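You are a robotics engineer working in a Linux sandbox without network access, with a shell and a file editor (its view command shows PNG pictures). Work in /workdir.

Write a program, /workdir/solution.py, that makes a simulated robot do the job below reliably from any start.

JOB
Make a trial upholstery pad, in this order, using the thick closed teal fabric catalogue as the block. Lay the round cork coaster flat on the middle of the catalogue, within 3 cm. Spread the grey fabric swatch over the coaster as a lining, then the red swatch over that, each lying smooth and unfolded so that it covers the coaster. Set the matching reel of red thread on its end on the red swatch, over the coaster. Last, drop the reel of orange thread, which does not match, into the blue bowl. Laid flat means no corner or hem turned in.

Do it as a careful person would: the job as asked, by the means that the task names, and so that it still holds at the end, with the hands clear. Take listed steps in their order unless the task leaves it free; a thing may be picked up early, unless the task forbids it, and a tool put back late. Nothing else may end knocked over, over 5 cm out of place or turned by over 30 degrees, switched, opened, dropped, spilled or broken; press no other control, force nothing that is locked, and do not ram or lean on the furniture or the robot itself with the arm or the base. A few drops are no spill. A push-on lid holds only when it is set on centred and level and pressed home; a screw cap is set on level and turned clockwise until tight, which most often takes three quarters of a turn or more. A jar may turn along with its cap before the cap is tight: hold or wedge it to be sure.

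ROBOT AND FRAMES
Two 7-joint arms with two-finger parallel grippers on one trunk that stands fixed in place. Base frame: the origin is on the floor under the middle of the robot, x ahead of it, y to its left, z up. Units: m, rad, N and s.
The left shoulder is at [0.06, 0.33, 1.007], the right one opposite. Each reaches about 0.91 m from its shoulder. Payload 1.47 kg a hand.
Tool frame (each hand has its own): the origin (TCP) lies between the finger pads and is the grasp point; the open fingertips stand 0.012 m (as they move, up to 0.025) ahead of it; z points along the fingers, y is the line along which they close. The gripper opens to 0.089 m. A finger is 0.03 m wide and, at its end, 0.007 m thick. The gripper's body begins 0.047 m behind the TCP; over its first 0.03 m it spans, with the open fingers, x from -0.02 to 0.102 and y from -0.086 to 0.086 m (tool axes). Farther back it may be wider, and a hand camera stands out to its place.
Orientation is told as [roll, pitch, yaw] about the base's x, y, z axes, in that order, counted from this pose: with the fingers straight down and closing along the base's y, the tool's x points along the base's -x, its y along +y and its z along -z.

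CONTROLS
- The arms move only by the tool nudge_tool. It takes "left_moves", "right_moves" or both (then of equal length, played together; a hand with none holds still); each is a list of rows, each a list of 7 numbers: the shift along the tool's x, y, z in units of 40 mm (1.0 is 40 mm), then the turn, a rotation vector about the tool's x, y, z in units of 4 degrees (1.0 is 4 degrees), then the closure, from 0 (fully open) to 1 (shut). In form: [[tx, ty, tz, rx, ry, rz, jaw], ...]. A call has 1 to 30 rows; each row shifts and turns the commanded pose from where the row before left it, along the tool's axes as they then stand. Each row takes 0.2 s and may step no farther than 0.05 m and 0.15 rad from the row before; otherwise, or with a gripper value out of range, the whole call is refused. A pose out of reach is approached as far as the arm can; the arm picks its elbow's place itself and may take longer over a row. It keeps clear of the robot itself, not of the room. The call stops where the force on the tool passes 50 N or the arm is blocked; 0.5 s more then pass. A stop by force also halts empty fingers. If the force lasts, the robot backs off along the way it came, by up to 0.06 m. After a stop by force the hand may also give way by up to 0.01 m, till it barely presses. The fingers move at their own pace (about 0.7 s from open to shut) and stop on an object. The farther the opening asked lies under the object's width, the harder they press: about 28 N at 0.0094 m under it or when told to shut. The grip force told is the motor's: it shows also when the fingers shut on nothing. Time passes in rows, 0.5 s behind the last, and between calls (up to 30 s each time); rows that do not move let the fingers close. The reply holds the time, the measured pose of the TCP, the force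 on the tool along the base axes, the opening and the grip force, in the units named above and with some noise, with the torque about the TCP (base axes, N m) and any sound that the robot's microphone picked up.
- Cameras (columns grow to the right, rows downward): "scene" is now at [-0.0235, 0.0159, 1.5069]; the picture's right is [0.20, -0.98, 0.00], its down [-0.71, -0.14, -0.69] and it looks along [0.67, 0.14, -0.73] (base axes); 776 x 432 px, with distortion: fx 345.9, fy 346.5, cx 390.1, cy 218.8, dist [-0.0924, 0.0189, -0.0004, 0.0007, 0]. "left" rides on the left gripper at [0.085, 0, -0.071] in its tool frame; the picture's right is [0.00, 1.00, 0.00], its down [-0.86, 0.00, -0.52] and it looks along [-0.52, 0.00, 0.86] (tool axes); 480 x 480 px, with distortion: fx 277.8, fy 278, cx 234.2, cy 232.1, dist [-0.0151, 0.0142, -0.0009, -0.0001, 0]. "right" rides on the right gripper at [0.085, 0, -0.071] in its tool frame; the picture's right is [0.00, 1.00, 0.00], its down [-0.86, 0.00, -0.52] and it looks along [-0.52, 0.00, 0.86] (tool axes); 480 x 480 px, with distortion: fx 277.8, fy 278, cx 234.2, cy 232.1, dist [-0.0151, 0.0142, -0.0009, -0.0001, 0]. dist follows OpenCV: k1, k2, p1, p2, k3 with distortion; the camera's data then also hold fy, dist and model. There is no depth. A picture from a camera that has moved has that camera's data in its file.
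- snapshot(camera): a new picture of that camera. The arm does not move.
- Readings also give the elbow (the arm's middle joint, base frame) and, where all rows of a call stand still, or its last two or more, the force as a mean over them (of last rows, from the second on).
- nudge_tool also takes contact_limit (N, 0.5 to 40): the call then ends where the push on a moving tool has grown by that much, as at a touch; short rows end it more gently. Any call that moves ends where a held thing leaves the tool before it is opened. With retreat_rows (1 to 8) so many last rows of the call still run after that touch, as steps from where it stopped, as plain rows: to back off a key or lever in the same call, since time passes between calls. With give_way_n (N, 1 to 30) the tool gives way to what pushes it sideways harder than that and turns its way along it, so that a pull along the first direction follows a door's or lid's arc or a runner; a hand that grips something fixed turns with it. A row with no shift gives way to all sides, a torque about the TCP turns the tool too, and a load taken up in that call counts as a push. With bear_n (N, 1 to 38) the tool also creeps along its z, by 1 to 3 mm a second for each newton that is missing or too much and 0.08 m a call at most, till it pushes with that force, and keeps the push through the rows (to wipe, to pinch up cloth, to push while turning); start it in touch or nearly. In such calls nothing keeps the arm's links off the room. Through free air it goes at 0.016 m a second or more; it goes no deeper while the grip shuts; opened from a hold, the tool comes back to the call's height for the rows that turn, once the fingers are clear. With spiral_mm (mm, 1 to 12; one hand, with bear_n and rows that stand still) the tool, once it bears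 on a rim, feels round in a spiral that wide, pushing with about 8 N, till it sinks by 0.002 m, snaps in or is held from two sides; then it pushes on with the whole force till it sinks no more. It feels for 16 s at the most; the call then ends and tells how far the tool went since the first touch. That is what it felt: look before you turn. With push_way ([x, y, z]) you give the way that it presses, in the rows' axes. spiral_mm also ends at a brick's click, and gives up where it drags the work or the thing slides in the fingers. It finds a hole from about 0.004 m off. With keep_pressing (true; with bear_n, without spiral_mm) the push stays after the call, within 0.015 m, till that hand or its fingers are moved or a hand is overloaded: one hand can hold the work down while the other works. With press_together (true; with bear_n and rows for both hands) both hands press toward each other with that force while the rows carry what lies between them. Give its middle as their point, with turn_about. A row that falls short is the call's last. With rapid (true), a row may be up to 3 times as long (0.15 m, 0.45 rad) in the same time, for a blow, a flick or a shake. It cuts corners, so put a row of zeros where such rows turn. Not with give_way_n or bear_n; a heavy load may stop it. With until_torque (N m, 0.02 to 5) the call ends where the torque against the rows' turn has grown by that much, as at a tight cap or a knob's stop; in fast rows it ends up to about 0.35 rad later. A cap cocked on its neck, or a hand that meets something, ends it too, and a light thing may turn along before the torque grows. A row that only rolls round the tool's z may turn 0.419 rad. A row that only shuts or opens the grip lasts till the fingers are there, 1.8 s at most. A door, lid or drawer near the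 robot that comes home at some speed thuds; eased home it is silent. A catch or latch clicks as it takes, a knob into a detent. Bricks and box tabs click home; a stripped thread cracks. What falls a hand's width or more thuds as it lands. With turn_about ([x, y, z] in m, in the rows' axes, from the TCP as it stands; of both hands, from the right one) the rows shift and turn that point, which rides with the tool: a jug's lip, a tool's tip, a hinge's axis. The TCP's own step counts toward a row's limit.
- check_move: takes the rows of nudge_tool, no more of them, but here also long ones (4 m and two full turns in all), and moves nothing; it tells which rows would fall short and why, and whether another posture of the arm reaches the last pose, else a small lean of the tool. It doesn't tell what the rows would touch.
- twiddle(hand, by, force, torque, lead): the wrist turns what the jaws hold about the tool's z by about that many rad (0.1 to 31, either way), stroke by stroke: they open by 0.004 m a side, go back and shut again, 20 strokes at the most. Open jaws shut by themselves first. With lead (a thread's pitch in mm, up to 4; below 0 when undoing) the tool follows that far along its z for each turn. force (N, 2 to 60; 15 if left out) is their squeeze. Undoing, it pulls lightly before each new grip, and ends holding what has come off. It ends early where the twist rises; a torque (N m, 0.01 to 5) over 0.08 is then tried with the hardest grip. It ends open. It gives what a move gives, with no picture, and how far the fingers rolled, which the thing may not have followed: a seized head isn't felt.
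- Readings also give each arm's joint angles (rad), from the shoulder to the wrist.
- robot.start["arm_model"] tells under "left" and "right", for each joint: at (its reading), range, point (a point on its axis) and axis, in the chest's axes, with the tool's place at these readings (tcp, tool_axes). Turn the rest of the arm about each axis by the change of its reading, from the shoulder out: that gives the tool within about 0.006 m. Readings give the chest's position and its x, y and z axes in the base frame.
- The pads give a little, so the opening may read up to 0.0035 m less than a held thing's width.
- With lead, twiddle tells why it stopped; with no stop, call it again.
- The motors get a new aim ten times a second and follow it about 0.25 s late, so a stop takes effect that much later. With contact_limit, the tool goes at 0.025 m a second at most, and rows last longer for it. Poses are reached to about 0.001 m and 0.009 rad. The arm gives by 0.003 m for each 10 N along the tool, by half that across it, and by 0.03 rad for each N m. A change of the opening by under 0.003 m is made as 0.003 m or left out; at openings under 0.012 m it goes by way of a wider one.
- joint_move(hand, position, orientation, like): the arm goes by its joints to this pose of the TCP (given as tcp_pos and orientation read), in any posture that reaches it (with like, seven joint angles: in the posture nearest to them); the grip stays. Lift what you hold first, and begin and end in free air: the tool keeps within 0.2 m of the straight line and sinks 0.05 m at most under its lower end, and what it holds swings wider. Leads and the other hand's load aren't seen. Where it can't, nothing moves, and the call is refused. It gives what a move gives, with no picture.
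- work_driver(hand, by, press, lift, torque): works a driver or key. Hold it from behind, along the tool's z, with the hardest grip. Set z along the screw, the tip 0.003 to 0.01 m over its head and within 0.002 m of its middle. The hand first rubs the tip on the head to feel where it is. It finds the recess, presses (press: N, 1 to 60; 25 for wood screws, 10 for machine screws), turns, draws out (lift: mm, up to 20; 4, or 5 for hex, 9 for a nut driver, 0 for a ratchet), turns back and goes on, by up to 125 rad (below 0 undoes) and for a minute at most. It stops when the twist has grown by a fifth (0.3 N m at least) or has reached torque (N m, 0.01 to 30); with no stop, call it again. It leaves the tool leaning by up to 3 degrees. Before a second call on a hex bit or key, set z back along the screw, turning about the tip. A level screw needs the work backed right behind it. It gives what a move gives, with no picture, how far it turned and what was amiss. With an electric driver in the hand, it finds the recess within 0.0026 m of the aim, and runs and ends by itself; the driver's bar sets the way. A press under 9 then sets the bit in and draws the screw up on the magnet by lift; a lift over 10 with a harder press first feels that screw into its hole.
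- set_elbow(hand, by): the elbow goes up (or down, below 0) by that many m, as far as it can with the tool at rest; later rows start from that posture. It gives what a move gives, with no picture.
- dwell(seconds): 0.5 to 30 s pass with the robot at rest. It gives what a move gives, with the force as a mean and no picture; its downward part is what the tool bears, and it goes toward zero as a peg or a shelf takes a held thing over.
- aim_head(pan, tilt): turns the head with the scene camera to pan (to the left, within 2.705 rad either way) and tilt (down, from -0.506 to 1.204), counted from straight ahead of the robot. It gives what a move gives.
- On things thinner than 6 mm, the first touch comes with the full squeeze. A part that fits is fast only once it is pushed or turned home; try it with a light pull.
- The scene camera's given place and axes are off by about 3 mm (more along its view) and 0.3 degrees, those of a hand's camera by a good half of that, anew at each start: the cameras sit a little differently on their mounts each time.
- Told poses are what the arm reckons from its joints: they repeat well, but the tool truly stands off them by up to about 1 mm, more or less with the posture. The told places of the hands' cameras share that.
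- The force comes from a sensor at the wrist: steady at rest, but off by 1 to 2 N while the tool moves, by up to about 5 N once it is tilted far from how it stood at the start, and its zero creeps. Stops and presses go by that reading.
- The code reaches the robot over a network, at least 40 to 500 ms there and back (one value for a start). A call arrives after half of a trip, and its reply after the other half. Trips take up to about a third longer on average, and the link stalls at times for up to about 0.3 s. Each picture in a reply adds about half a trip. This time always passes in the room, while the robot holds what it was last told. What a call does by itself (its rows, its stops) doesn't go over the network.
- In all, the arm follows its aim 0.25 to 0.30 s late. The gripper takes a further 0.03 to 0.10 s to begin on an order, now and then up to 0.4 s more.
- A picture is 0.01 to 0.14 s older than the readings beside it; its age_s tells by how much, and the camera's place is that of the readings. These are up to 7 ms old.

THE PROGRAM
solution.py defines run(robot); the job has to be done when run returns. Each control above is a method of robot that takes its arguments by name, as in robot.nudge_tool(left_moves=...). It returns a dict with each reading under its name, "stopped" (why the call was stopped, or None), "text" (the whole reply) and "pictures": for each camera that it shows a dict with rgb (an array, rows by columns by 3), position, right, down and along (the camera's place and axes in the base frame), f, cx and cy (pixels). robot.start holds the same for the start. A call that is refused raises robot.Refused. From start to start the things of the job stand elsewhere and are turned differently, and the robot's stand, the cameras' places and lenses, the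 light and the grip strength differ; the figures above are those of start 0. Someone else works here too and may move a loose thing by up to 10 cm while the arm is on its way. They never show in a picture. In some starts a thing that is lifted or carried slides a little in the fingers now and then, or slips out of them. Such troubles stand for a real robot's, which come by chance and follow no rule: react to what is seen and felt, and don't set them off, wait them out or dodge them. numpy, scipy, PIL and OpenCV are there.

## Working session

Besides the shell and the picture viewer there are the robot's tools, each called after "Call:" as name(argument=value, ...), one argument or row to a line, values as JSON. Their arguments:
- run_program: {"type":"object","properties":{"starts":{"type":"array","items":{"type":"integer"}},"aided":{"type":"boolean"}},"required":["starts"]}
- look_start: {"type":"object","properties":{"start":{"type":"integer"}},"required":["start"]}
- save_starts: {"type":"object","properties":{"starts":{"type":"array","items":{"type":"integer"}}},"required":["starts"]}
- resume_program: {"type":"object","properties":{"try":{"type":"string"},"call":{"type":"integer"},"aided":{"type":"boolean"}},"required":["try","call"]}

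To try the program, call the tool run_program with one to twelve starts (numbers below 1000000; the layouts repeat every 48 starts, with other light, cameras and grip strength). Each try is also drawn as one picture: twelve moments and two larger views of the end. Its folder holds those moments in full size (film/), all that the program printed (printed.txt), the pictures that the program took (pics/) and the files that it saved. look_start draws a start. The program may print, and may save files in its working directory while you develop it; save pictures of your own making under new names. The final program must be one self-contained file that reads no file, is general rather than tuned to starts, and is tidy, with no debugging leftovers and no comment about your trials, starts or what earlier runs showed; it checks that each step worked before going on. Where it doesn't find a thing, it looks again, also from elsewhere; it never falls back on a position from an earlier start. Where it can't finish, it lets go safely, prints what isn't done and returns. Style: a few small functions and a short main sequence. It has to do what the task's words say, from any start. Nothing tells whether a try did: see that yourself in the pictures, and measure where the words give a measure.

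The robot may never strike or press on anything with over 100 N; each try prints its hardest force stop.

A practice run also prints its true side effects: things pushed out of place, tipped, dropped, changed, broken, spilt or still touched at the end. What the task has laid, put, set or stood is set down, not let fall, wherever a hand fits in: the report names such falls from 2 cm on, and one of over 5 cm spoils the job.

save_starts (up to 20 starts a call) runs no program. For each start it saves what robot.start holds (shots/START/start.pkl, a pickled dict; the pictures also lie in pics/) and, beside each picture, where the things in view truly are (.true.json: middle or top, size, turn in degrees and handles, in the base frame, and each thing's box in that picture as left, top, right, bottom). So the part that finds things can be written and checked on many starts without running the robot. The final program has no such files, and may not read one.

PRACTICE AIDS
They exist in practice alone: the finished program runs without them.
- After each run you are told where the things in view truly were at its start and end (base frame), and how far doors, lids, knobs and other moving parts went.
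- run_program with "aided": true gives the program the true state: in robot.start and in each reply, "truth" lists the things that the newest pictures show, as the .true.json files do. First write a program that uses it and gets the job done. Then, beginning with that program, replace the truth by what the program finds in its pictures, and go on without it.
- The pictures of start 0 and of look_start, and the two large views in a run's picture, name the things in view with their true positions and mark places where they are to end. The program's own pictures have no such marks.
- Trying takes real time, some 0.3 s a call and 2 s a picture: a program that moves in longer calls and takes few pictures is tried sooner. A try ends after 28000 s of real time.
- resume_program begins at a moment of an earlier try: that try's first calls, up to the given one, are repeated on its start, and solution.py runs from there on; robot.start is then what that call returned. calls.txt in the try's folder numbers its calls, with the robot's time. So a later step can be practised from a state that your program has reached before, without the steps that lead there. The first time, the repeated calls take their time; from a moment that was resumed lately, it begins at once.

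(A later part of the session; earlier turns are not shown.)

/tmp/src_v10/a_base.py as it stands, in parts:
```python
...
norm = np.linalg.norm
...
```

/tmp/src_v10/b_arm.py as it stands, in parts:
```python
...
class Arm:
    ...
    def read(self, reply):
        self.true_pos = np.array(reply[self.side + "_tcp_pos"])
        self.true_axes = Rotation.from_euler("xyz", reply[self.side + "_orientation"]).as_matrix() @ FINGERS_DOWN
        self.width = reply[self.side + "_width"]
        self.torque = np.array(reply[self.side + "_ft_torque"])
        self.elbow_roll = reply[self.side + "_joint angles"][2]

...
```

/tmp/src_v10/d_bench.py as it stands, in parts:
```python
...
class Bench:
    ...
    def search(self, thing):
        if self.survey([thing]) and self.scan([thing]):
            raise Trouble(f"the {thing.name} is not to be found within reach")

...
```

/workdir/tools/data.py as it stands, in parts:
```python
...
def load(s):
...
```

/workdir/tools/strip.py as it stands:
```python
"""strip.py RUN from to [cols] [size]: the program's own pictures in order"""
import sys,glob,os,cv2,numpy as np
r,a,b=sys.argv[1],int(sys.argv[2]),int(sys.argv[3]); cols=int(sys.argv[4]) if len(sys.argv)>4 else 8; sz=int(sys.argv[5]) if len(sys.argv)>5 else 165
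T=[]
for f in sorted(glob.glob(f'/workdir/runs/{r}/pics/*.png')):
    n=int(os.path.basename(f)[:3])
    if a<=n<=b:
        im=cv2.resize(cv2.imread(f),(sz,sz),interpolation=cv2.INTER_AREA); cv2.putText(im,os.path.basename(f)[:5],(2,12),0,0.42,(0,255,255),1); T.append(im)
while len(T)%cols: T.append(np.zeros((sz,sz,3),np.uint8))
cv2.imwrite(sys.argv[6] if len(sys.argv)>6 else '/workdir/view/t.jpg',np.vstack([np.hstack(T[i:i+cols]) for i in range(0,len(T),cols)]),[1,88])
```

```bash
cd /workdir; cat src/g_reels.py
```

```text
# ---------------------------------------------------------------- the reels

REEL_OPENING = 0.048
REEL_GRIP = 0.036                   # height of the grasp point over a reel's foot

# A way to take a reel. span lies between the jaws; the reel is to be set down on foot, with top
# pointing up and the hand at one of the twists.
Grip = namedtuple("Grip", "point axes span opening foot top twists", defaults=[UP, AZIMUTHS])


def ease(bench, arm, reel, pos, axes, opening=REEL_OPENING):
    """The merit of a pose at a reel; the hand should keep away from the tall things in the swatches' row."""
    hand = pos + outline_of_hand(opening) @ axes.T
    beyond = ((hand - bench.first_seen[RED.name].at) @ heading(bench.ahead)).max() + 0.1
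    return bench.merit(arm, [(pos, axes), (pos + 0.08 * UP, axes)], opening, [reel]) - 0.4 * max(beyond, 0)


def best_axes(bench, arm, reel, foot, lean, twists=AZIMUTHS):
    """The easiest way to have the hand at a standing reel, and its merit."""
    options = [aim(arm.outward(foot) + twist, lean) for twist in twists]
    merits = [ease(bench, arm, reel, foot + REEL_GRIP * UP, axes) for axes in options]
    return options[np.argmax(merits)], max(merits)


def choose_reel_grip(bench, reel, goal):
    """The arm and the hand's axes that suit both taking a standing reel and bringing it to the goal."""
    plans = []
    for arm, (rank, lean) in product(bench.arms, enumerate(rad([40, 30, 15]))):
        take, easy = best_axes(bench, arm, reel, bench.where(reel), lean)
        easy += best_axes(bench, arm, reel, goal, lean)[1]
        plans.append((easy - 0.01 * rank - 0.03 * gap(bench.where(reel), arm.shoulder), arm, take))
    return max(plans, key=lambda plan: plan[0])[1:]


def grasp(arm, grip):
    """Come down over a reel and shut on it. Returns the grip as made."""
    arm.move((grip.point + 0.04 * UP, grip.axes, grip.opening))
    if arm.move((grip.point, grip.axes), step=0.005, contact_limit=3):
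        arm.shift(0.003 * UP)
    if arm.pos[2] < grip.point[2] + 0.015:
        arm.grip(grip.span + 0.004)
        arm.grip(0)
    if not arm.holds(grip.span):
        raise Setback("the reel was missed")
    return grip._replace(point=arm.pos)


def upper_end(bench, arm, reel, lying):
    """Look at the near or the far end of a toppled reel. Returns the direction of the end that has the hole."""
    azimuth = arm.outward(lying.at) + wrap(lying.turn - arm.outward(lying.at), np.pi)
    looks = []
    for end, lean in (-heading(azimuth), rad(35)), (heading(azimuth), rad(20)):
        axes = aim(azimuth, lean)
        looks.append((end, lying.at + 0.14 * end + 0.22 * UP - axes @ CAMERA, axes))
    end, *pose = max(looks, key=lambda look: ease(bench, arm, reel, *look[1:]))
    arm.move(*arm.sweep((arm.pos + 0.03 * UP, arm.axes), pose))
    view = arm.view()
    hole, _ = view.plan(view.layer("spot"), lying.at + REEL_R * UP + REEL_H / 2 * end, 0.004, 0.001)
    return end if hole.max() > 0.5 else -end


def lying_grips(lying, top):
    """Ways to take a toppled reel that is to be stood up with top upward, if that is given.

    From far aslant, a quarter turn of the hand does that. From above, by its ends or by one flange,
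    the hand needs less room, but the reel stays lying; it is then laid across the arm's way."""
    def pose(way, lean, ahead):
        return lying.at + 0.027 * UP + ahead * heading(way), aim(way, rad(lean))

    from_above = [(0, 0.009), (0, -0.009), (25, 0.003), (25, -0.014), (50, -0.004)]
    for quarter, (lean, ahead) in product(range(4), from_above):
        span, twists = (REEL_H, [0.0]) if quarter % 2 else (2 * REEL_R, rad([-80, 80]))
        yield Grip(*pose(lying.turn + QUARTERS[quarter], lean, ahead), span, span + 0.014, lying.at, UP,
                   AZIMUTHS if top is None else twists)
    if top is not None:
        for aslant in pose(bearing(-top), 55, -0.012), pose(bearing(top), -30, 0.01):
            yield Grip(*aslant, 2 * REEL_R, 2 * REEL_R + 0.014, lying.at + REEL_R * UP - REEL_H / 2 * top, top)


def take_toppled_reel(bench, arm, reel, lying):
    """Use the grip that has the most room, best one that stands the reel up, but a different one after a miss."""
    def kind(grip):
        return grip.span, grip.top[2], *np.sign(grip.axes[:, 2].round(1))

    def merit(grip):
        detour = grip.top[2] * (0.12 if bench.over(COASTER, lying.at, -0.03) else 0.035)
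        missed = 0.04 * bench.misses.count(kind(grip))
        return ease(bench, arm, reel, grip.point, grip.axes, grip.opening) - detour - missed

    grip = max(lying_grips(lying, upper_end(bench, arm, reel, lying) if reel is RED_REEL else None), key=merit)
    bench.misses.append(kind(grip))
    arm.move(*arm.sweep((arm.pos + 0.02 * UP, arm.axes), (grip.point + 0.11 * UP, grip.axes)))
    grip = grasp(arm, grip)
    bench.misses.clear()
    return grip


def take_upturned_reel(bench, arm, reel, foot):
    """Take a reel that stands on its plain end; the red one so that a quarter turn lays it on its side."""
    axes, _ = best_axes(bench, arm, reel, foot, rad(55))
    back = -heading(attitude(axes)[0])
    grip = Grip(foot + REEL_GRIP * UP + 0.012 * back, axes, 2 * REEL_R, REEL_OPENING + 0.01, foot)
    if reel is RED_REEL:
        grip = grip._replace(foot=foot + REEL_H / 2 * UP - REEL_R * back, top=back)
    bench.bring(arm, foot)
    arm.move(*arm.sweep((arm.pos, arm.axes), (grip.point + 0.14 * UP, axes)))
    return grasp(arm, grip)


def take_reel(bench, arm, reel, end, axes):
    """Grip a reel, aiming by the end with the hole. Returns the grip, or None if it is not where it was."""
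    foot = bench.footing(bench.where(reel))
    bench.bring(arm, foot)
    hover = foot + (REEL_GRIP + 0.06) * UP - 0.04 * axes[:, 2]
    arm.move((at_height(hover, 0.95) - 0.03 * axes[:, 2], axes, REEL_OPENING), (hover, axes))
    view = arm.view()
    del bench.seen[reel.name]
    lying = bench.note(view, reel.toppled, foot, 0.1)
    standing = view.find(end, foot, 0.035) or lying and view.find(end, lying.at, 0.02)
    if lying and not (standing and standing.score > lying.score):
        return take_toppled_reel(bench, arm, reel, lying)
    if standing:
        bench.seen[reel.name] = standing
    if standing and gap(standing.at, foot) < 0.045:
        return grasp(arm, Grip(standing.at + REEL_GRIP * UP, axes, 2 * REEL_R, REEL_OPENING, standing.at))
    if gap(bench.where(reel), foot) < 0.012:
        return take_upturned_reel(bench, arm, reel, bench.where(reel))
    return None


def carry_reel(bench, arm, reel, goal, grip):
    """Bring the reel's foot to just above the goal, over the things on the way."""
    foot, top = grip.axes.T @ (grip.foot - grip.point), grip.axes.T @ grip.top
    for twists in grip.twists, AZIMUTHS:
        axes, _ = best_axes(bench, arm, reel, goal, np.arctan2(top[0], -top[2]), twists)
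        end = goal - axes @ foot
        if arm.slack(end, axes) > 0:
            break
    outline = np.vstack([outline_of_hand(arm.width), foot])
    for height in max(end[2], arm.pos[2]) + np.arange(0.018, 0.15, 0.02):
        way = arm.sweep((at_height(arm.pos, height), arm.axes), (at_height(end, height), axes))
        points = [pos + outline @ turned.T for _, (pos, turned, _) in arm.rows(way, 0.04) if pos[2] > height - 1e-6]
        if bench.clearance(np.vstack(points), [reel]) > 0.015:
            break
    arm.move(*way, (end + 0.018 * UP, axes), step=0.015)


def stand_reel(bench, reel):
    """Stand the red reel on the pad."""
    arm, axes = choose_reel_grip(bench, reel, bench.footing(bench.where(COASTER)))
    goal = bench.footing(bench.pad(arm))
    standing = bench.latest_view.find(RED_END, goal, 0.02)
    if standing:
        bench.seen[reel.name] = standing
        return True
    grip = take_reel(bench, arm, reel, RED_END, axes)
    if grip:
        carry_reel(bench, arm, reel, goal, grip)
        moved = bench.glance(CATALOGUE, arm)
        arm.shift(moved, step=0.015)
        arm.touch_down(0.035)
        bench.expect(reel, goal + moved)
        arm.let_go()
    return False


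def in_bowl(view, bowl):
    """Whether something of the warm colours of the orange reel shows through the bowl's mouth."""
    return view.share("warm", bowl + BOWL_H * UP, BOWL_R - 0.012) > 0.022


def drop_reel(bench, reel):
    """Lower the orange reel into the bowl's mouth and let it go."""
    arm, axes = choose_reel_grip(bench, reel, bench.where(BOWL) + BOWL_H * UP)
    bowl = bench.locate(BOWL, arm).at
    if in_bowl(bench.latest_view, bowl):
        return True
    grip = take_reel(bench, arm, reel, ORANGE_END, axes)
    if grip:
        carry_reel(bench, arm, reel, bowl + BOWL_H * UP, grip)
        arm.shift(bench.glance(BOWL, arm), step=0.015)
        arm.touch_down(arm.pos[2] - (TABLE + BOWL_H - 0.055 + arm.width + 0.035 * arm.axes[2, 0]))
        bench.expect(reel, arm.pos)
        arm.let_go()
    return False
```

```bash
cd /workdir; sed -n 105,150p runs/074_start233/calls.txt | tr '\n' ';'; ls runs/074_start233/pics/*.png | xargs -n1 basename | tr '\n' ' '; python3 tools/strip.py 074_start233 128 165 4 300
```

```text
105 180.6 s snapshot;106 182.9 s nudge_tool;107 187.0 s nudge_tool;108 188.9 s nudge_tool;109 189.0 s snapshot;110 196.7 s nudge_tool;111 199.1 s nudge_tool;112 201.7 s nudge_tool;113 201.8 s snapshot;114 202.9 s nudge_tool;115 208.6 s nudge_tool;116 208.7 s snapshot;117 211.2 s nudge_tool;118 212.9 s nudge_tool;119 218.6 s nudge_tool;120 218.7 s snapshot;121 221.1 s nudge_tool;122 222.2 s nudge_tool;123 223.4 s nudge_tool;124 224.5 s nudge_tool;125 226.7 s nudge_tool;126 228.1 s nudge_tool;127 229.6 s nudge_tool;128 229.8 s snapshot;129 231.3 s nudge_tool;130 231.4 s snapshot;131 233.0 s nudge_tool;132 233.2 s snapshot;133 236.8 s nudge_tool;134 236.9 s snapshot;135 238.2 s nudge_tool;136 240.6 s nudge_tool;137 241.7 s nudge_tool;138 242.8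 s nudge_tool;139 249.6 s nudge_tool;140 251.7 s nudge_tool;141 251.8 s snapshot;142 252.9 s nudge_tool;143 255.2 s nudge_tool;144 256.7 s nudge_tool;145 258.8 s nudge_tool;146 260.9 s nudge_tool;147 265.4 s joint_move;148 266.7 s nudge_tool;149 266.8 s snapshot;150 270.1 s nudge_tool;000_left.png 000_right.png 000_scene.png 007_scene.png 012_left.png 015_left.png 017_left.png 019_left.png 022_left.png 027_left.png 032_left.png 034_left.png 037_left.png 042_left.png 049_left.png 051_left.png 063_left.png 075_left.png 078_left.png 085_right.png 088_right.png 103_right.png 108_right.png 112_right.png 123_right.png 125_right.png 127_right.png 130_right.png 134_right.png 139_right.png 143_right.png 147_right.png 156_right.png 158_right.png 161_right.png 163_right.png 171_right.png 180_right.png 182_right.png 184_right.png 191_right.png 197_right.png 
```

View /workdir/view/t.jpg

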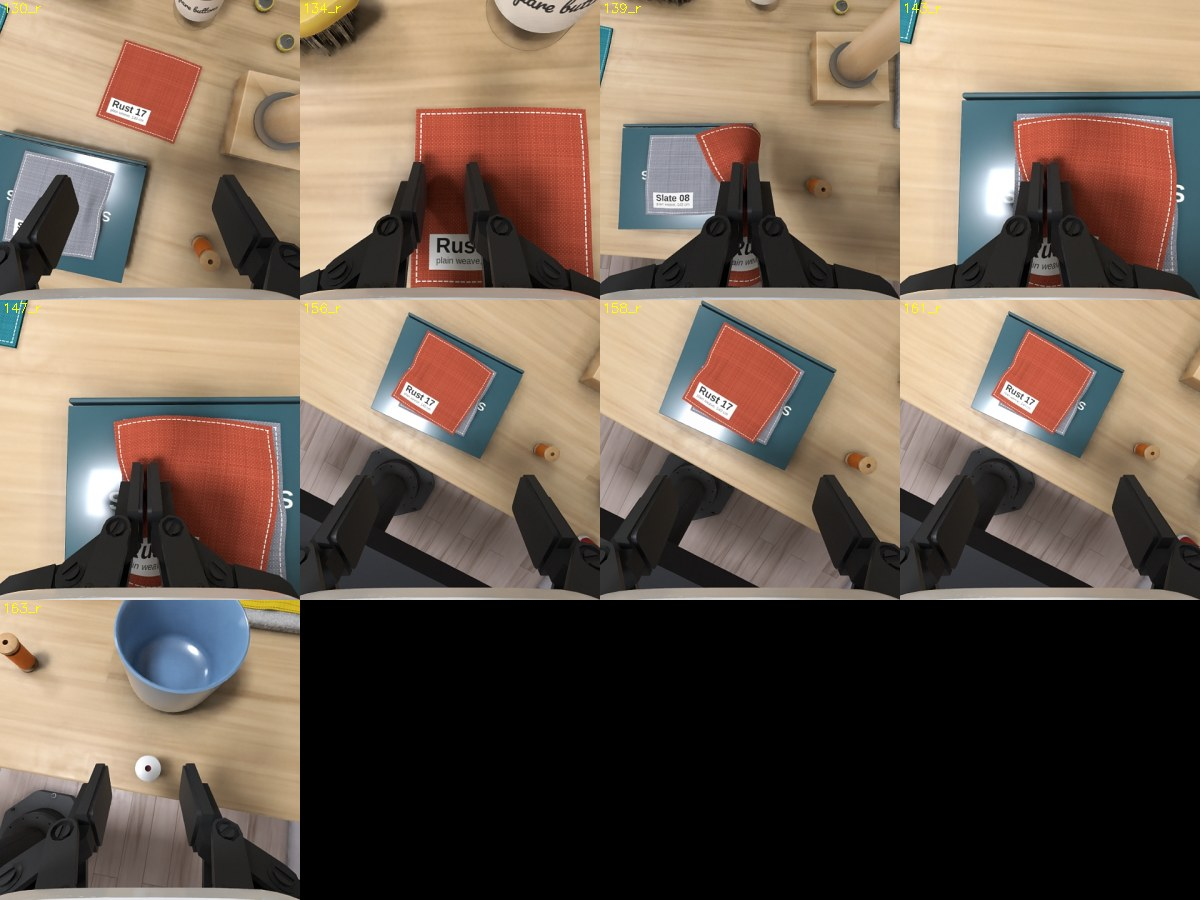

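```bash
cd /workdir; cat > /tmp/bias.py <<'E'
import glob,re,sys,pickle
import numpy as np
out=[]
for f in sorted(sum([glob.glob(f'runs/{p}_*/log.txt') for p in sys.argv[1:]],[])):
    L=open(f).read().split('\n')
    V=pickle.load(open(f.replace('log.txt','views.pkl'),'rb'))
    P=lambda t: np.array(t.get('centre',t.get('top')))
    pos=lambda x: np.array(re.search(r'nudge . \[(.*?)\]',x)[1].split(),float)
    for i,l in enumerate(L):
        if '<< drape_over_coaster True' in l:
            j=max(k for k in range(i) if L[k].endswith('>> drape '))
            n=[x for x in L[j:i] if 'nudge' in x]
            way=pos(n[-1])-pos(n[0]); way[2]=0; way/=np.linalg.norm(way)
            hem=[x for x in L[j:i] if 'SEE' in x][-1]
            name=re.search(r'SEE (\w+) swatch',hem)[1]
            hp=np.array(re.search(r'(?:ok|NO) \[(.*?)\]',hem)[1].split(),float)
            k=[k for k in range(i,len(L)) if f'SEE {name} swatch' in L[k]][0]
            c=np.array(eval(re.search(r'centre=(\[.*?\])',L[k])[1]))
            est=np.array(re.search(r'(?:ok|NO) \[(.*?)\]',L[k])[1].split(),float)
            nn=int(L[k][1:4])
            co=[P(t) for v in V if v[0]<=nn for t in v[3] if t['name']=='coaster'][-1]
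            side=np.array([-way[1],way[0],0])
            out.append((name=='red',(c-co)@way*1e3,(c-co)@side*1e3,(c-hp)@way*1e3,(hp-co)@way*1e3,(est-c)@way*1e3))
o=np.array(out)
for r in (0,1):
    s=o[o[:,0]==r]; print('red' if r else 'grey',len(s),'along, side, final-hem, hem-coaster, est-true'); print(' mean',s[:,1:].mean(0).round(1),'sd',s[:,1:].std(0).round(1),'min',s[:,1:].min(0).round(1),'max',s[:,1:].max(0).round(1))
E
python3 /tmp/bias.py 064 071; python3 /tmp/bias.py 050 051 052 053
```

```text
grey 18 along, side, final-hem, hem-coaster, est-true
 mean [-0.6 -0.5 -6.3  5.7 -0.5] sd [3.1 2.6 3.3 1.9 1.4] min [ -6.   -5.  -12.6   2.5  -2.7] max [ 6.   5.4 -1.9  9.2  2.7]
red 18 along, side, final-hem, hem-coaster, est-true
 mean [ 2.3  0.6 -3.9  6.2 -0.4] sd [4.2 3.1 4.2 1.9 1.5] min [-11.   -3.7 -16.    1.3  -3.1] max [ 7.8  6.   2.1 10.4  1.2]
grey 29 along, side, final-hem, hem-coaster, est-true
 mean [ 0.6  0.3 -5.7  6.3 -0.2] sd [2.8 2.7 3.  1.7 1.3] min [ -5.8  -4.1 -10.9   1.8  -3.3] max [5.8 6.3 1.1 9.7 2.4]
red 30 along, side, final-hem, hem-coaster, est-true
 mean [ 0.9  1.2 -4.9  5.8 -0.3] sd [4.7 2.6 5.4 2.4 2. ] min [-11.1  -6.2 -21.    0.   -7. ] max [ 8.2  5.9  2.6 10.2  5. ]
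```

Call:
run_program(
  starts=[240,241,242,243,244,245,246,247,248,249,250,251],
)

```text
start 240: the program ran to its end; ended at 281 s after 148 calls; force stops 0; side effects: none; picture: runs/075_start240/film.png
truly, at the start (base frame, m): coaster middle [0.641, 0.383, 0.753], turned 28.0 degrees; fabric catalogue middle [0.59, 0.103, 0.764], turned -160.0 degrees; fabric swatch middle [0.796, 0.089, 0.751], its own corners [[0.729, 0.153, 0.751], [0.733, 0.024, 0.751], [0.862, 0.026, 0.751], [0.858, 0.155, 0.751]], 100% lying open; coaster top [0.641, 0.383, 0.756], turned 28.0 degrees; fabric swatch middle [0.796, -0.071, 0.751], its own corners [[0.734, -0.003, 0.752], [0.728, -0.132, 0.751], [0.857, -0.139, 0.751], [0.863, -0.01, 0.751]], 100% lying open; thread spool middle [0.696, -0.119, 0.771], turned 113.0 degrees; thread spool middle [0.68, -0.194, 0.771], turned -163.0 degrees; slop bowl middle [0.54, -0.319, 0.793], turned -142.0 degrees; fabric catalogue cover middle [0.591, 0.1, 0.776], turned to -0.0 degrees (shut 0.0, open 178.0)
truly, at the end (base frame, m): fabric catalogue middle [0.59, 0.103, 0.764], turned -160.0 degrees; fabric swatch middle [0.593, 0.105, 0.783], its own corners [[0.501, 0.115, 0.779], [0.585, 0.016, 0.779], [0.681, 0.09, 0.779], [0.604, 0.194, 0.779]], 100% lying open; coaster top [0.593, 0.103, 0.784], turned 44.0 degrees; fabric swatch middle [0.591, 0.106, 0.785], its own corners [[0.513, 0.152, 0.779], [0.546, 0.028, 0.779], [0.669, 0.061, 0.779], [0.633, 0.184, 0.779]], 100% lying open; thread spool middle [0.595, 0.104, 0.808], turned 149.0 degrees; thread spool middle [0.541, -0.32, 0.777], turned -158.0 degrees; slop bowl middle [0.54, -0.319, 0.793], turned -142.0 degrees
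truly, parts that move: fabric catalogue cover turns from 0 (shut) to 178 (open) degrees: -0 at the start, -0 to -0 on the way, -0 at the end; sewing drawer slides from 0 (shut) to 320 (open) mm: 0 at the start, 0 to 0 on the way, 0 at the end; sticky lint roll turns from 0 (shut) to 360 (open) degrees: -0 at the start, -0 to -0 on the way, -0 at the end; dial turns from 0 (shut) to 355 (open) degrees: 0 at the start, 0 to 0 on the way, 0 at the end

start 241: the program ran to its end; ended at 333 s after 181 calls; force stops 0; side effects: none; picture: runs/075_start241/film.png
truly, at the start (base frame, m): coaster middle [0.464, 0.333, 0.753], turned 51.0 degrees; fabric catalogue middle [0.509, 0.041, 0.764], turned 4.0 degrees; fabric swatch middle [0.746, 0.089, 0.751], its own corners [[0.679, 0.153, 0.751], [0.683, 0.024, 0.751], [0.812, 0.026, 0.751], [0.808, 0.155, 0.751]], 100% lying open; coaster top [0.464, 0.333, 0.756], turned 51.0 degrees; fabric swatch middle [0.746, -0.071, 0.751], its own corners [[0.684, -0.002, 0.752], [0.678, -0.132, 0.751], [0.807, -0.139, 0.751], [0.813, -0.009, 0.751]], 100% lying open; thread spool middle [0.623, -0.195, 0.771], turned -170.0 degrees; thread spool middle [0.48, -0.146, 0.771], turned 84.0 degrees; slop bowl middle [0.451, -0.433, 0.793], turned -170.0 degrees; fabric catalogue cover middle [0.509, 0.044, 0.776], turned to -0.0 degrees (shut 0.0, open 178.0)
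truly, at the end (base frame, m): fabric catalogue middle [0.509, 0.041, 0.764], turned 4.0 degrees; fabric swatch middle [0.512, 0.036, 0.783], its own corners [[0.436, 0.087, 0.779], [0.463, -0.04, 0.779], [0.587, -0.016, 0.779], [0.562, 0.111, 0.779]], 100% lying open; coaster top [0.509, 0.039, 0.784], turned 68.0 degrees; fabric swatch middle [0.508, 0.042, 0.785], its own corners [[0.445, 0.108, 0.779], [0.444, -0.021, 0.779], [0.572, -0.022, 0.781], [0.569, 0.107, 0.78]], 100% lying open; thread spool middle [0.511, 0.04, 0.808], turned -131.0 degrees; thread spool middle [0.453, -0.436, 0.777], turned 68.0 degrees; slop bowl middle [0.451, -0.433, 0.793], turned -170.0 degrees
truly, parts that move: fabric catalogue cover turns from 0 (shut) to 178 (open) degrees: -0 at the start, -0 to -0 on the way, -0 at the end; sewing drawer slides from 0 (shut) to 320 (open) mm: 0 at the start, 0 to 0 on the way, 0 at the end; sticky lint roll turns from 0 (shut) to 360 (open) degrees: -0 at the start, -0 to -0 on the way, -0 at the end; dial turns from 0 (shut) to 355 (open) degrees: 0 at the start, 0 to 0 on the way, 0 at the end; linen drawer slides from 0 (shut) to 320 (open) mm: 0 at the start, 0 to 0 on the way, 0 at the end

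start 242: the program ran to its end; ended at 329 s after 183 calls; force stops 0; side effects: none; picture: runs/075_start242/film.png
truly, at the start (base frame, m): coaster middle [0.544, 0.41, 0.753], turned -28.0 degrees; fabric catalogue middle [0.658, 0.021, 0.764], turned -91.0 degrees; fabric swatch middle [0.846, 0.139, 0.751], its own corners [[0.779, 0.203, 0.751], [0.783, 0.074, 0.751], [0.912, 0.076, 0.751], [0.908, 0.205, 0.751]], 100% lying open; coaster top [0.544, 0.41, 0.756], turned -28.0 degrees; fabric swatch middle [0.846, -0.021, 0.751], its own corners [[0.784, 0.047, 0.752], [0.778, -0.082, 0.751], [0.907, -0.089, 0.751], [0.913, 0.04, 0.751]], 100% lying open; thread spool middle [0.576, -0.253, 0.771], turned -138.0 degrees; thread spool middle [0.655, -0.287, 0.771], turned -177.0 degrees; slop bowl middle [0.619, -0.493, 0.793], turned -159.0 degrees; fabric catalogue cover middle [0.661, 0.021, 0.776], turned to -0.0 degrees (shut 0.0, open 178.0)
truly, at the end (base frame, m): fabric catalogue middle [0.658, 0.021, 0.764], turned -91.0 degrees; fabric swatch middle [0.657, 0.02, 0.783], its own corners [[0.597, 0.089, 0.779], [0.591, -0.04, 0.779], [0.719, -0.046, 0.779], [0.72, 0.083, 0.779]], 100% lying open; coaster top [0.658, 0.018, 0.784], turned 8.0 degrees; fabric swatch middle [0.66, 0.021, 0.785], its own corners [[0.593, 0.083, 0.78], [0.6, -0.046, 0.78], [0.724, -0.042, 0.78], [0.721, 0.087, 0.78]], 100% lying open; thread spool middle [0.662, 0.02, 0.808], turned -103.0 degrees; thread spool middle [0.621, -0.494, 0.777], turned 161.0 degrees; slop bowl middle [0.619, -0.493, 0.793], turned -159.0 degrees
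truly, parts that move: fabric catalogue cover turns from 0 (shut) to 178 (open) degrees: -0 at the start, -0 to -0 on the way, -0 at the end; sewing drawer slides from 0 (shut) to 320 (open) mm: 0 at the start, 0 to 0 on the way, 0 at the end; sticky lint roll turns from 0 (shut) to 360 (open) degrees: -0 at the start, -0 to -0 on the way, -0 at the end; dial turns from 0 (shut) to 355 (open) degrees: 0 at the start, 0 to 0 on the way, 0 at the end; linen drawer slides from 0 (shut) to 320 (open) mm: 0 at the start, 0 to 0 on the way, 0 at the end; iron heat dial turns from 0 (shut) to 270 (open) degrees: 0 at the start, 0 to 0 on the way, 0 at the end

start 243: the program ran to its end; ended at 380 s after 168 calls; force stops 0; side effects: none; picture: runs/075_start243/film.png
truly, at the start (base frame, m): coaster middle [0.552, 0.323, 0.753], turned 71.0 degrees; fabric catalogue middle [0.547, 0.047, 0.764], turned 124.0 degrees; fabric swatch middle [0.796, 0.139, 0.751], its own corners [[0.729, 0.203, 0.751], [0.733, 0.074, 0.751], [0.862, 0.076, 0.751], [0.858, 0.205, 0.751]], 100% lying open; coaster top [0.552, 0.323, 0.756], turned 71.0 degrees; fabric swatch middle [0.796, -0.021, 0.751], its own corners [[0.734, 0.047, 0.752], [0.728, -0.082, 0.751], [0.857, -0.089, 0.751], [0.863, 0.04, 0.751]], 100% lying open; thread spool middle [0.459, -0.324, 0.771], turned -14.0 degrees; thread spool middle [0.652, -0.207, 0.771], turned 132.0 degrees; slop bowl middle [0.615, -0.463, 0.793], turned -83.0 degrees; fabric catalogue cover middle [0.544, 0.045, 0.776], turned to -0.0 degrees (shut 0.0, open 178.0)
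truly, at the end (base frame, m): fabric catalogue middle [0.547, 0.047, 0.764], turned 124.0 degrees; fabric swatch middle [0.557, 0.038, 0.783], its own corners [[0.59, 0.124, 0.779], [0.473, 0.069, 0.779], [0.527, -0.048, 0.779], [0.642, 0.01, 0.779]], 100% lying open; coaster top [0.556, 0.038, 0.784], turned 98.0 degrees; fabric swatch middle [0.56, 0.039, 0.785], its own corners [[0.468, 0.033, 0.779], [0.568, -0.049, 0.779], [0.649, 0.042, 0.779], [0.555, 0.126, 0.779]], 100% lying open; thread spool middle [0.555, 0.04, 0.808], turned 10.0 degrees; thread spool middle [0.617, -0.463, 0.777], turned 127.0 degrees; slop bowl middle [0.615, -0.463, 0.793], turned -83.0 degrees
truly, parts that move: fabric catalogue cover turns from 0 (shut) to 178 (open) degrees: -0 at the start, -0 to -0 on the way, -0 at the end; sewing drawer slides from 0 (shut) to 320 (open) mm: 0 at the start, 0 to 0 on the way, 0 at the end; sticky lint roll turns from 0 (shut) to 360 (open) degrees: -0 at the start, -0 to -0 on the way, -0 at the end; dial turns from 0 (shut) to 355 (open) degrees: 0 at the start, 0 to 0 on the way, 0 at the end; linen drawer slides from 0 (shut) to 320 (open) mm: 0 at the start, 0 to 0 on the way, 0 at the end; iron heat dial turns from 0 (shut) to 270 (open) degrees: 0 at the start, 0 to 0 on the way, 0 at the end

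start 244: the program ran to its end; ended at 403 s after 206 calls; force stops 0; side effects: none; picture: runs/075_start244/film.png
truly, at the start (base frame, m): coaster middle [0.559, 0.408, 0.753], turned -94.0 degrees; fabric catalogue middle [0.505, 0.144, 0.764], turned -76.0 degrees; fabric swatch middle [0.746, 0.039, 0.751], its own corners [[0.679, 0.103, 0.751], [0.683, -0.026, 0.751], [0.812, -0.024, 0.751], [0.808, 0.105, 0.751]], 100% lying open; coaster top [0.559, 0.408, 0.756], turned -94.0 degrees; fabric swatch middle [0.746, -0.121, 0.751], its own corners [[0.684, -0.053, 0.752], [0.678, -0.182, 0.751], [0.807, -0.189, 0.751], [0.813, -0.06, 0.751]], 100% lying open; thread spool middle [0.541, -0.255, 0.771], turned 114.0 degrees; thread spool middle [0.426, -0.358, 0.771], turned 81.0 degrees; slop bowl middle [0.469, -0.495, 0.793], turned 80.0 degrees; fabric catalogue cover middle [0.508, 0.144, 0.776], turned to -0.0 degrees (shut 0.0, open 178.0); spare sofa leg middle [0.75, -0.31, 0.879], turned -86.0 degrees
truly, at the end (base frame, m): fabric catalogue middle [0.505, 0.144, 0.764], turned -76.0 degrees; fabric swatch middle [0.512, 0.136, 0.783], its own corners [[0.429, 0.174, 0.779], [0.476, 0.054, 0.779], [0.595, 0.097, 0.779], [0.549, 0.218, 0.779]], 100% lying open; coaster top [0.508, 0.141, 0.784], turned -63.0 degrees; fabric swatch middle [0.514, 0.142, 0.786], its own corners [[0.428, 0.164, 0.779], [0.497, 0.057, 0.779], [0.6, 0.124, 0.781], [0.528, 0.229, 0.785]], 97% lying open; thread spool middle [0.51, 0.141, 0.808], turned 150.0 degrees; thread spool middle [0.471, -0.498, 0.777], turned 108.0 degrees; slop bowl middle [0.469, -0.495, 0.793], turned 80.0 degrees
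truly, parts that move: fabric catalogue cover turns from 0 (shut) to 178 (open) degrees: -0 at the start, -0 to -0 on the way, -0 at the end; sewing drawer slides from 0 (shut) to 320 (open) mm: 0 at the start, 0 to 0 on the way, 0 at the end; sticky lint roll turns from 0 (shut) to 360 (open) degrees: -0 at the start, -0 to -0 on the way, -0 at the end; dial turns from 0 (shut) to 355 (open) degrees: 0 at the start, 0 to 0 on the way, 0 at the end; linen drawer slides from 0 (shut) to 320 (open) mm: 0 at the start, 0 to 0 on the way, 0 at the end

start 245: the program ran to its end; ended at 292 s after 148 calls; force stops 0; side effects: none; picture: runs/075_start245/film.png
truly, at the start (base frame, m): coaster middle [0.643, 0.293, 0.753], turned -49.0 degrees; fabric catalogue middle [0.581, -0.08, 0.764], turned -64.0 degrees; fabric swatch middle [0.846, 0.039, 0.751], its own corners [[0.779, 0.103, 0.751], [0.783, -0.026, 0.751], [0.912, -0.024, 0.751], [0.908, 0.105, 0.751]], 100% lying open; coaster top [0.643, 0.293, 0.756], turned -49.0 degrees; fabric swatch middle [0.846, -0.121, 0.751], its own corners [[0.784, -0.053, 0.752], [0.778, -0.182, 0.751], [0.907, -0.189, 0.751], [0.913, -0.06, 0.751]], 100% lying open; thread spool middle [0.746, -0.205, 0.771], turned -121.0 degrees; thread spool middle [0.64, -0.358, 0.771], turned 117.0 degrees; slop bowl middle [0.558, -0.515, 0.793], turned 97.0 degrees; fabric catalogue cover middle [0.584, -0.078, 0.776], turned to -0.0 degrees (shut 0.0, open 178.0)
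truly, at the end (base frame, m): fabric catalogue middle [0.581, -0.08, 0.764], turned -64.0 degrees; fabric swatch middle [0.587, -0.089, 0.783], its own corners [[0.618, -0.003, 0.779], [0.502, -0.059, 0.779], [0.558, -0.175, 0.779], [0.673, -0.115, 0.779]], 100% lying open; coaster top [0.585, -0.085, 0.784], turned -28.0 degrees; fabric swatch middle [0.587, -0.082, 0.785], its own corners [[0.497, -0.061, 0.781], [0.568, -0.169, 0.781], [0.673, -0.106, 0.78], [0.608, 0.005, 0.779]], 100% lying open; thread spool middle [0.584, -0.082, 0.808], turned -91.0 degrees; thread spool middle [0.558, -0.513, 0.777], turned 94.0 degrees; slop bowl middle [0.558, -0.515, 0.793], turned 97.0 degrees
truly, parts that move: fabric catalogue cover turns from 0 (shut) to 178 (open) degrees: -0 at the start, -0 to -0 on the way, -0 at the end; sewing drawer slides from 0 (shut) to 320 (open) mm: 0 at the start, 0 to 0 on the way, 0 at the end; sticky lint roll turns from 0 (shut) to 360 (open) degrees: -0 at the start, -0 to -0 on the way, -0 at the end; dial turns from 0 (shut) to 355 (open) degrees: 0 at the start, 0 to 0 on the way, 0 at the end; linen drawer slides from 0 (shut) to 320 (open) mm: 0 at the start, 0 to 0 on the way, 0 at the end

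start 246: the program ran to its end; ended at 293 s after 160 calls; force stops 0; side effects: none; picture: runs/075_start246/film.png
truly, at the start (base frame, m): coaster middle [0.623, 0.451, 0.753], turned -83.0 degrees; fabric catalogue middle [0.555, 0.243, 0.764], turned 77.0 degrees; fabric swatch middle [0.796, 0.089, 0.751], its own corners [[0.729, 0.153, 0.751], [0.733, 0.024, 0.751], [0.862, 0.026, 0.751], [0.858, 0.155, 0.751]], 100% lying open; coaster top [0.623, 0.451, 0.756], turned -83.0 degrees; fabric swatch middle [0.796, -0.071, 0.751], its own corners [[0.734, -0.003, 0.752], [0.728, -0.132, 0.751], [0.857, -0.139, 0.751], [0.863, -0.01, 0.751]], 100% lying open; thread spool middle [0.704, -0.253, 0.771], turned -29.0 degrees; thread spool middle [0.464, -0.158, 0.771], turned -93.0 degrees; slop bowl middle [0.592, -0.487, 0.793], turned 132.0 degrees; fabric catalogue cover middle [0.551, 0.243, 0.776], turned to -0.0 degrees (shut 0.0, open 178.0)
truly, at the end (base frame, m): fabric catalogue middle [0.555, 0.243, 0.764], turned 77.0 degrees; fabric swatch middle [0.552, 0.248, 0.783], its own corners [[0.476, 0.299, 0.779], [0.503, 0.173, 0.779], [0.628, 0.199, 0.779], [0.597, 0.325, 0.779]], 100% lying open; coaster top [0.556, 0.239, 0.784], turned -64.0 degrees; fabric swatch middle [0.557, 0.239, 0.785], its own corners [[0.486, 0.181, 0.78], [0.615, 0.171, 0.779], [0.627, 0.295, 0.779], [0.499, 0.309, 0.781]], 100% lying open; thread spool middle [0.556, 0.241, 0.808], turned 13.0 degrees; thread spool middle [0.591, -0.487, 0.777], turned -134.0 degrees; slop bowl middle [0.592, -0.487, 0.793], turned 132.0 degrees
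truly, parts that move: fabric catalogue cover turns from 0 (shut) to 178 (open) degrees: -0 at the start, -0 to -0 on the way, -0 at the end; sticky lint roll turns from 0 (shut) to 360 (open) degrees: -0 at the start, -0 to -0 on the way, -0 at the end; sewing drawer slides from 0 (shut) to 320 (open) mm: 0 at the start, 0 to 0 on the way, 0 at the end; dial turns from 0 (shut) to 355 (open) degrees: 0 at the start, 0 to 0 on the way, 0 at the end; linen drawer slides from 0 (shut) to 320 (open) mm: 0 at the start, 0 to 0 on the way, 0 at the end

start 247: the program ran to its end; ended at 289 s after 157 calls; force stops 0; side effects: none; picture: runs/075_start247/film.png
truly, at the start (base frame, m): coaster middle [0.663, 0.301, 0.753], turned 46.0 degrees; fabric catalogue middle [0.571, -0.091, 0.764], turned -91.0 degrees; fabric swatch middle [0.846, 0.089, 0.751], its own corners [[0.779, 0.153, 0.751], [0.783, 0.024, 0.751], [0.912, 0.026, 0.751], [0.908, 0.155, 0.751]], 100% lying open; coaster top [0.663, 0.301, 0.756], turned 46.0 degrees; fabric swatch middle [0.846, -0.071, 0.751], its own corners [[0.784, -0.003, 0.752], [0.778, -0.132, 0.751], [0.907, -0.139, 0.751], [0.913, -0.01, 0.751]], 100% lying open; thread spool middle [0.586, -0.368, 0.771], turned -175.0 degrees; thread spool middle [0.697, -0.107, 0.771], turned -76.0 degrees; slop bowl middle [0.594, -0.496, 0.793], turned -147.0 degrees; fabric catalogue cover middle [0.575, -0.091, 0.776], turned to -0.0 degrees (shut 0.0, open 178.0)
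truly, at the end (base frame, m): fabric catalogue middle [0.571, -0.091, 0.764], turned -91.0 degrees; fabric swatch middle [0.573, -0.105, 0.783], its own corners [[0.498, -0.052, 0.779], [0.522, -0.179, 0.779], [0.649, -0.155, 0.779], [0.621, -0.029, 0.779]], 100% lying open; coaster top [0.574, -0.103, 0.784], turned 80.0 degrees; fabric swatch middle [0.578, -0.104, 0.785], its own corners [[0.513, -0.039, 0.781], [0.517, -0.168, 0.78], [0.64, -0.169, 0.78], [0.641, -0.04, 0.779]], 100% lying open; thread spool middle [0.573, -0.103, 0.808], turned -116.0 degrees; thread spool middle [0.595, -0.496, 0.777], turned -98.0 degrees; slop bowl middle [0.594, -0.496, 0.793], turned -147.0 degrees
truly, parts that move: fabric catalogue cover turns from 0 (shut) to 178 (open) degrees: -0 at the start, -0 to -0 on the way, -0 at the end; sewing drawer slides from 0 (shut) to 320 (open) mm: 0 at the start, 0 to 0 on the way, 0 at the end; sticky lint roll turns from 0 (shut) to 360 (open) degrees: -0 at the start, -0 to -0 on the way, -0 at the end; dial turns from 0 (shut) to 355 (open) degrees: 0 at the start, 0 to 0 on the way, 0 at the end; linen drawer slides from 0 (shut) to 320 (open) mm: 0 at the start, 0 to 0 on the way, 0 at the end

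start 248: the program ran to its end; ended at 351 s after 162 calls; force stops 0; side effects: none; picture: runs/075_start248/film.png
truly, at the start (base frame, m): coaster middle [0.705, 0.432, 0.753], turned -30.0 degrees; fabric catalogue middle [0.637, 0.142, 0.764], turned -95.0 degrees; fabric swatch middle [0.846, 0.089, 0.751], its own corners [[0.779, 0.153, 0.751], [0.783, 0.024, 0.751], [0.912, 0.026, 0.751], [0.908, 0.155, 0.751]], 100% lying open; coaster top [0.705, 0.432, 0.756], turned -30.0 degrees; fabric swatch middle [0.846, -0.071, 0.751], its own corners [[0.784, -0.003, 0.752], [0.778, -0.132, 0.751], [0.907, -0.139, 0.751], [0.913, -0.01, 0.751]], 100% lying open; thread spool middle [0.535, -0.229, 0.771], turned -139.0 degrees; thread spool middle [0.582, -0.13, 0.771], turned 29.0 degrees; slop bowl middle [0.665, -0.297, 0.793], turned -169.0 degrees
truly, at the end (base frame, m): fabric catalogue middle [0.637, 0.142, 0.764], turned -95.0 degrees; fabric swatch middle [0.643, 0.144, 0.783], its own corners [[0.587, 0.217, 0.779], [0.572, 0.088, 0.779], [0.699, 0.073, 0.779], [0.712, 0.201, 0.779]], 100% lying open; coaster top [0.64, 0.143, 0.784], turned 0.0 degrees; fabric swatch middle [0.644, 0.147, 0.785], its own corners [[0.584, 0.077, 0.78], [0.712, 0.089, 0.78], [0.705, 0.213, 0.779], [0.576, 0.205, 0.779]], 100% lying open; thread spool middle [0.64, 0.142, 0.808], turned -113.0 degrees; thread spool middle [0.664, -0.299, 0.777], turned 14.0 degrees; slop bowl middle [0.665, -0.297, 0.793], turned -169.0 degrees
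truly, parts that move: fabric catalogue cover turns from 0 (shut) to 178 (open) degrees: -0 at the start, -0 to -0 on the way, -0 at the end; sewing drawer slides from 0 (shut) to 320 (open) mm: 0 at the start, 0 to 0 on the way, 0 at the end; sticky lint roll turns from 0 (shut) to 360 (open) degrees: -0 at the start, -0 to -0 on the way, -0 at the end; dial turns from 0 (shut) to 355 (open) degrees: 0 at the start, 0 to 0 on the way, 0 at the end

start 249: the program ran to its end; ended at 312 s after 151 calls; force stops 0; side effects: none; picture: runs/075_start249/film.png
truly, at the start (base frame, m): coaster middle [0.472, 0.295, 0.753], turned 172.0 degrees; fabric catalogue middle [0.483, 0.025, 0.764], turned 79.0 degrees; fabric swatch middle [0.746, 0.089, 0.751], its own corners [[0.679, 0.153, 0.751], [0.683, 0.024, 0.751], [0.812, 0.026, 0.751], [0.808, 0.155, 0.751]], 100% lying open; coaster top [0.472, 0.295, 0.756], turned 172.0 degrees; fabric swatch middle [0.746, -0.071, 0.751], its own corners [[0.684, -0.003, 0.752], [0.678, -0.132, 0.751], [0.807, -0.139, 0.751], [0.813, -0.01, 0.751]], 100% lying open; thread spool middle [0.638, -0.241, 0.771], turned -56.0 degrees; thread spool middle [0.542, -0.157, 0.771], turned 52.0 degrees; slop bowl middle [0.463, -0.338, 0.793], turned -171.0 degrees; fabric catalogue cover middle [0.48, 0.025, 0.776], turned to -0.0 degrees (shut 0.0, open 178.0)
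truly, at the end (base frame, m): fabric catalogue middle [0.483, 0.025, 0.764], turned 79.0 degrees; fabric swatch middle [0.486, 0.026, 0.783], its own corners [[0.424, 0.094, 0.779], [0.42, -0.035, 0.779], [0.544, -0.042, 0.779], [0.552, 0.087, 0.779]], 100% lying open; coaster top [0.485, 0.026, 0.784], turned -172.0 degrees; fabric swatch middle [0.483, 0.029, 0.785], its own corners [[0.438, 0.108, 0.779], [0.406, -0.017, 0.779], [0.53, -0.048, 0.78], [0.557, 0.078, 0.78]], 100% lying open; thread spool middle [0.487, 0.025, 0.808], turned -9.0 degrees; thread spool middle [0.463, -0.341, 0.777], turned 39.0 degrees; slop bowl middle [0.463, -0.338, 0.793], turned -171.0 degrees
truly, parts that move: fabric catalogue cover turns from 0 (shut) to 178 (open) degrees: -0 at the start, -0 to -0 on the way, -0 at the end; sewing drawer slides from 0 (shut) to 320 (open) mm: 0 at the start, 0 to 0 on the way, 0 at the end; sticky lint roll turns from 0 (shut) to 360 (open) degrees: -0 at the start, -0 to -0 on the way, -0 at the end; dial turns from 0 (shut) to 355 (open) degrees: 0 at the start, 0 to 0 on the way, 0 at the end

start 250: the program ran to its end; ended at 302 s after 161 calls; force stops 0; side effects: none; picture: runs/075_start250/film.png
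truly, at the start (base frame, m): coaster middle [0.711, 0.282, 0.753], turned -87.0 degrees; fabric catalogue middle [0.595, 0.049, 0.764], turned -90.0 degrees; fabric swatch middle [0.846, 0.089, 0.751], its own corners [[0.779, 0.153, 0.751], [0.783, 0.024, 0.751], [0.912, 0.026, 0.751], [0.908, 0.155, 0.751]], 100% lying open; coaster top [0.711, 0.282, 0.756], turned -87.0 degrees; fabric swatch middle [0.846, -0.071, 0.751], its own corners [[0.784, -0.003, 0.752], [0.778, -0.132, 0.751], [0.907, -0.139, 0.751], [0.913, -0.01, 0.751]], 100% lying open; thread spool middle [0.505, -0.251, 0.771], turned -31.0 degrees; thread spool middle [0.554, -0.311, 0.771], turned -132.0 degrees; slop bowl middle [0.608, -0.479, 0.793], turned 131.0 degrees; fabric catalogue cover middle [0.598, 0.049, 0.776], turned to -0.0 degrees (shut 0.0, open 178.0)
truly, at the end (base frame, m): fabric catalogue middle [0.595, 0.049, 0.764], turned -90.0 degrees; fabric swatch middle [0.6, 0.048, 0.783], its own corners [[0.523, 0.093, 0.779], [0.557, -0.031, 0.779], [0.681, 0.006, 0.779], [0.635, 0.128, 0.779]], 99% lying open; coaster top [0.596, 0.046, 0.784], turned -64.0 degrees; fabric swatch middle [0.597, 0.046, 0.785], its own corners [[0.533, 0.112, 0.781], [0.533, -0.017, 0.779], [0.657, -0.021, 0.779], [0.66, 0.108, 0.779]], 100% lying open; thread spool middle [0.596, 0.046, 0.808], turned -5.0 degrees; thread spool middle [0.611, -0.479, 0.77], turned -95.0 degrees; slop bowl middle [0.608, -0.479, 0.793], turned 131.0 degrees
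truly, parts that move: fabric catalogue cover turns from 0 (shut) to 178 (open) degrees: -0 at the start, -0 to -0 on the way, -0 at the end; sewing drawer slides from 0 (shut) to 320 (open) mm: 0 at the start, 0 to 0 on the way, 0 at the end; sticky lint roll turns from 0 (shut) to 360 (open) degrees: -0 at the start, -0 to -0 on the way, -0 at the end; dial turns from 0 (shut) to 355 (open) degrees: 0 at the start, 0 to 0 on the way, 0 at the end; linen drawer slides from 0 (shut) to 320 (open) mm: 0 at the start, 0 to 0 on the way, 0 at the end

start 251: the program ran to its end; ended at 265 s after 152 calls; force stops 0; side effects: none; picture: runs/075_start251/film.png
truly, at the start (base frame, m): coaster middle [0.66, 0.389, 0.753], turned 88.0 degrees; fabric catalogue middle [0.575, -0.053, 0.764], turned -176.0 degrees; fabric swatch middle [0.846, 0.039, 0.751], its own corners [[0.779, 0.103, 0.751], [0.783, -0.026, 0.751], [0.912, -0.024, 0.751], [0.908, 0.105, 0.751]], 100% lying open; coaster top [0.66, 0.389, 0.756], turned 88.0 degrees; fabric swatch middle [0.846, -0.121, 0.751], its own corners [[0.784, -0.052, 0.752], [0.778, -0.182, 0.751], [0.907, -0.189, 0.751], [0.913, -0.059, 0.751]], 100% lying open; thread spool middle [0.619, -0.298, 0.771], turned -30.0 degrees; thread spool middle [0.72, -0.382, 0.771], turned -88.0 degrees; slop bowl middle [0.58, -0.426, 0.793], turned 27.0 degrees; fabric catalogue cover middle [0.575, -0.056, 0.776], turned to -0.0 degrees (shut 0.0, open 178.0)
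truly, at the end (base frame, m): fabric catalogue middle [0.575, -0.053, 0.764], turned -176.0 degrees; fabric swatch middle [0.576, -0.052, 0.783], its own corners [[0.498, -0.004, 0.779], [0.53, -0.129, 0.779], [0.655, -0.098, 0.779], [0.617, 0.026, 0.779]], 100% lying open; coaster top [0.576, -0.052, 0.784], turned 110.0 degrees; fabric swatch middle [0.579, -0.054, 0.785], its own corners [[0.505, 0.0, 0.781], [0.529, -0.127, 0.781], [0.648, -0.109, 0.78], [0.632, 0.019, 0.779]], 100% lying open; thread spool middle [0.577, -0.052, 0.808], turned 38.0 degrees; thread spool middle [0.582, -0.425, 0.777], turned -21.0 degrees; slop bowl middle [0.58, -0.426, 0.793], turned 27.0 degrees
truly, parts that move: fabric catalogue cover turns from 0 (shut) to 178 (open) degrees: -0 at the start, -0 to -0 on the way, -0 at the end; sewing drawer slides from 0 (shut) to 320 (open) mm: 0 at the start, 0 to 0 on the way, 0 at the end; sticky lint roll turns from 0 (shut) to 360 (open) degrees: -0 at the start, -0 to -0 on the way, -0 at the end; dial turns from 0 (shut) to 355 (open) degrees: 0 at the start, 0 to 0 on the way, 0 at the end; linen drawer slides from 0 (shut) to 320 (open) mm: 0 at the start, 0 to 0 on the way, 0 at the end
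```

```bash
cd /workdir; python3 tools/pads.py 075; cat runs/075_*/printed.txt | head
```

```text
(no output)
```

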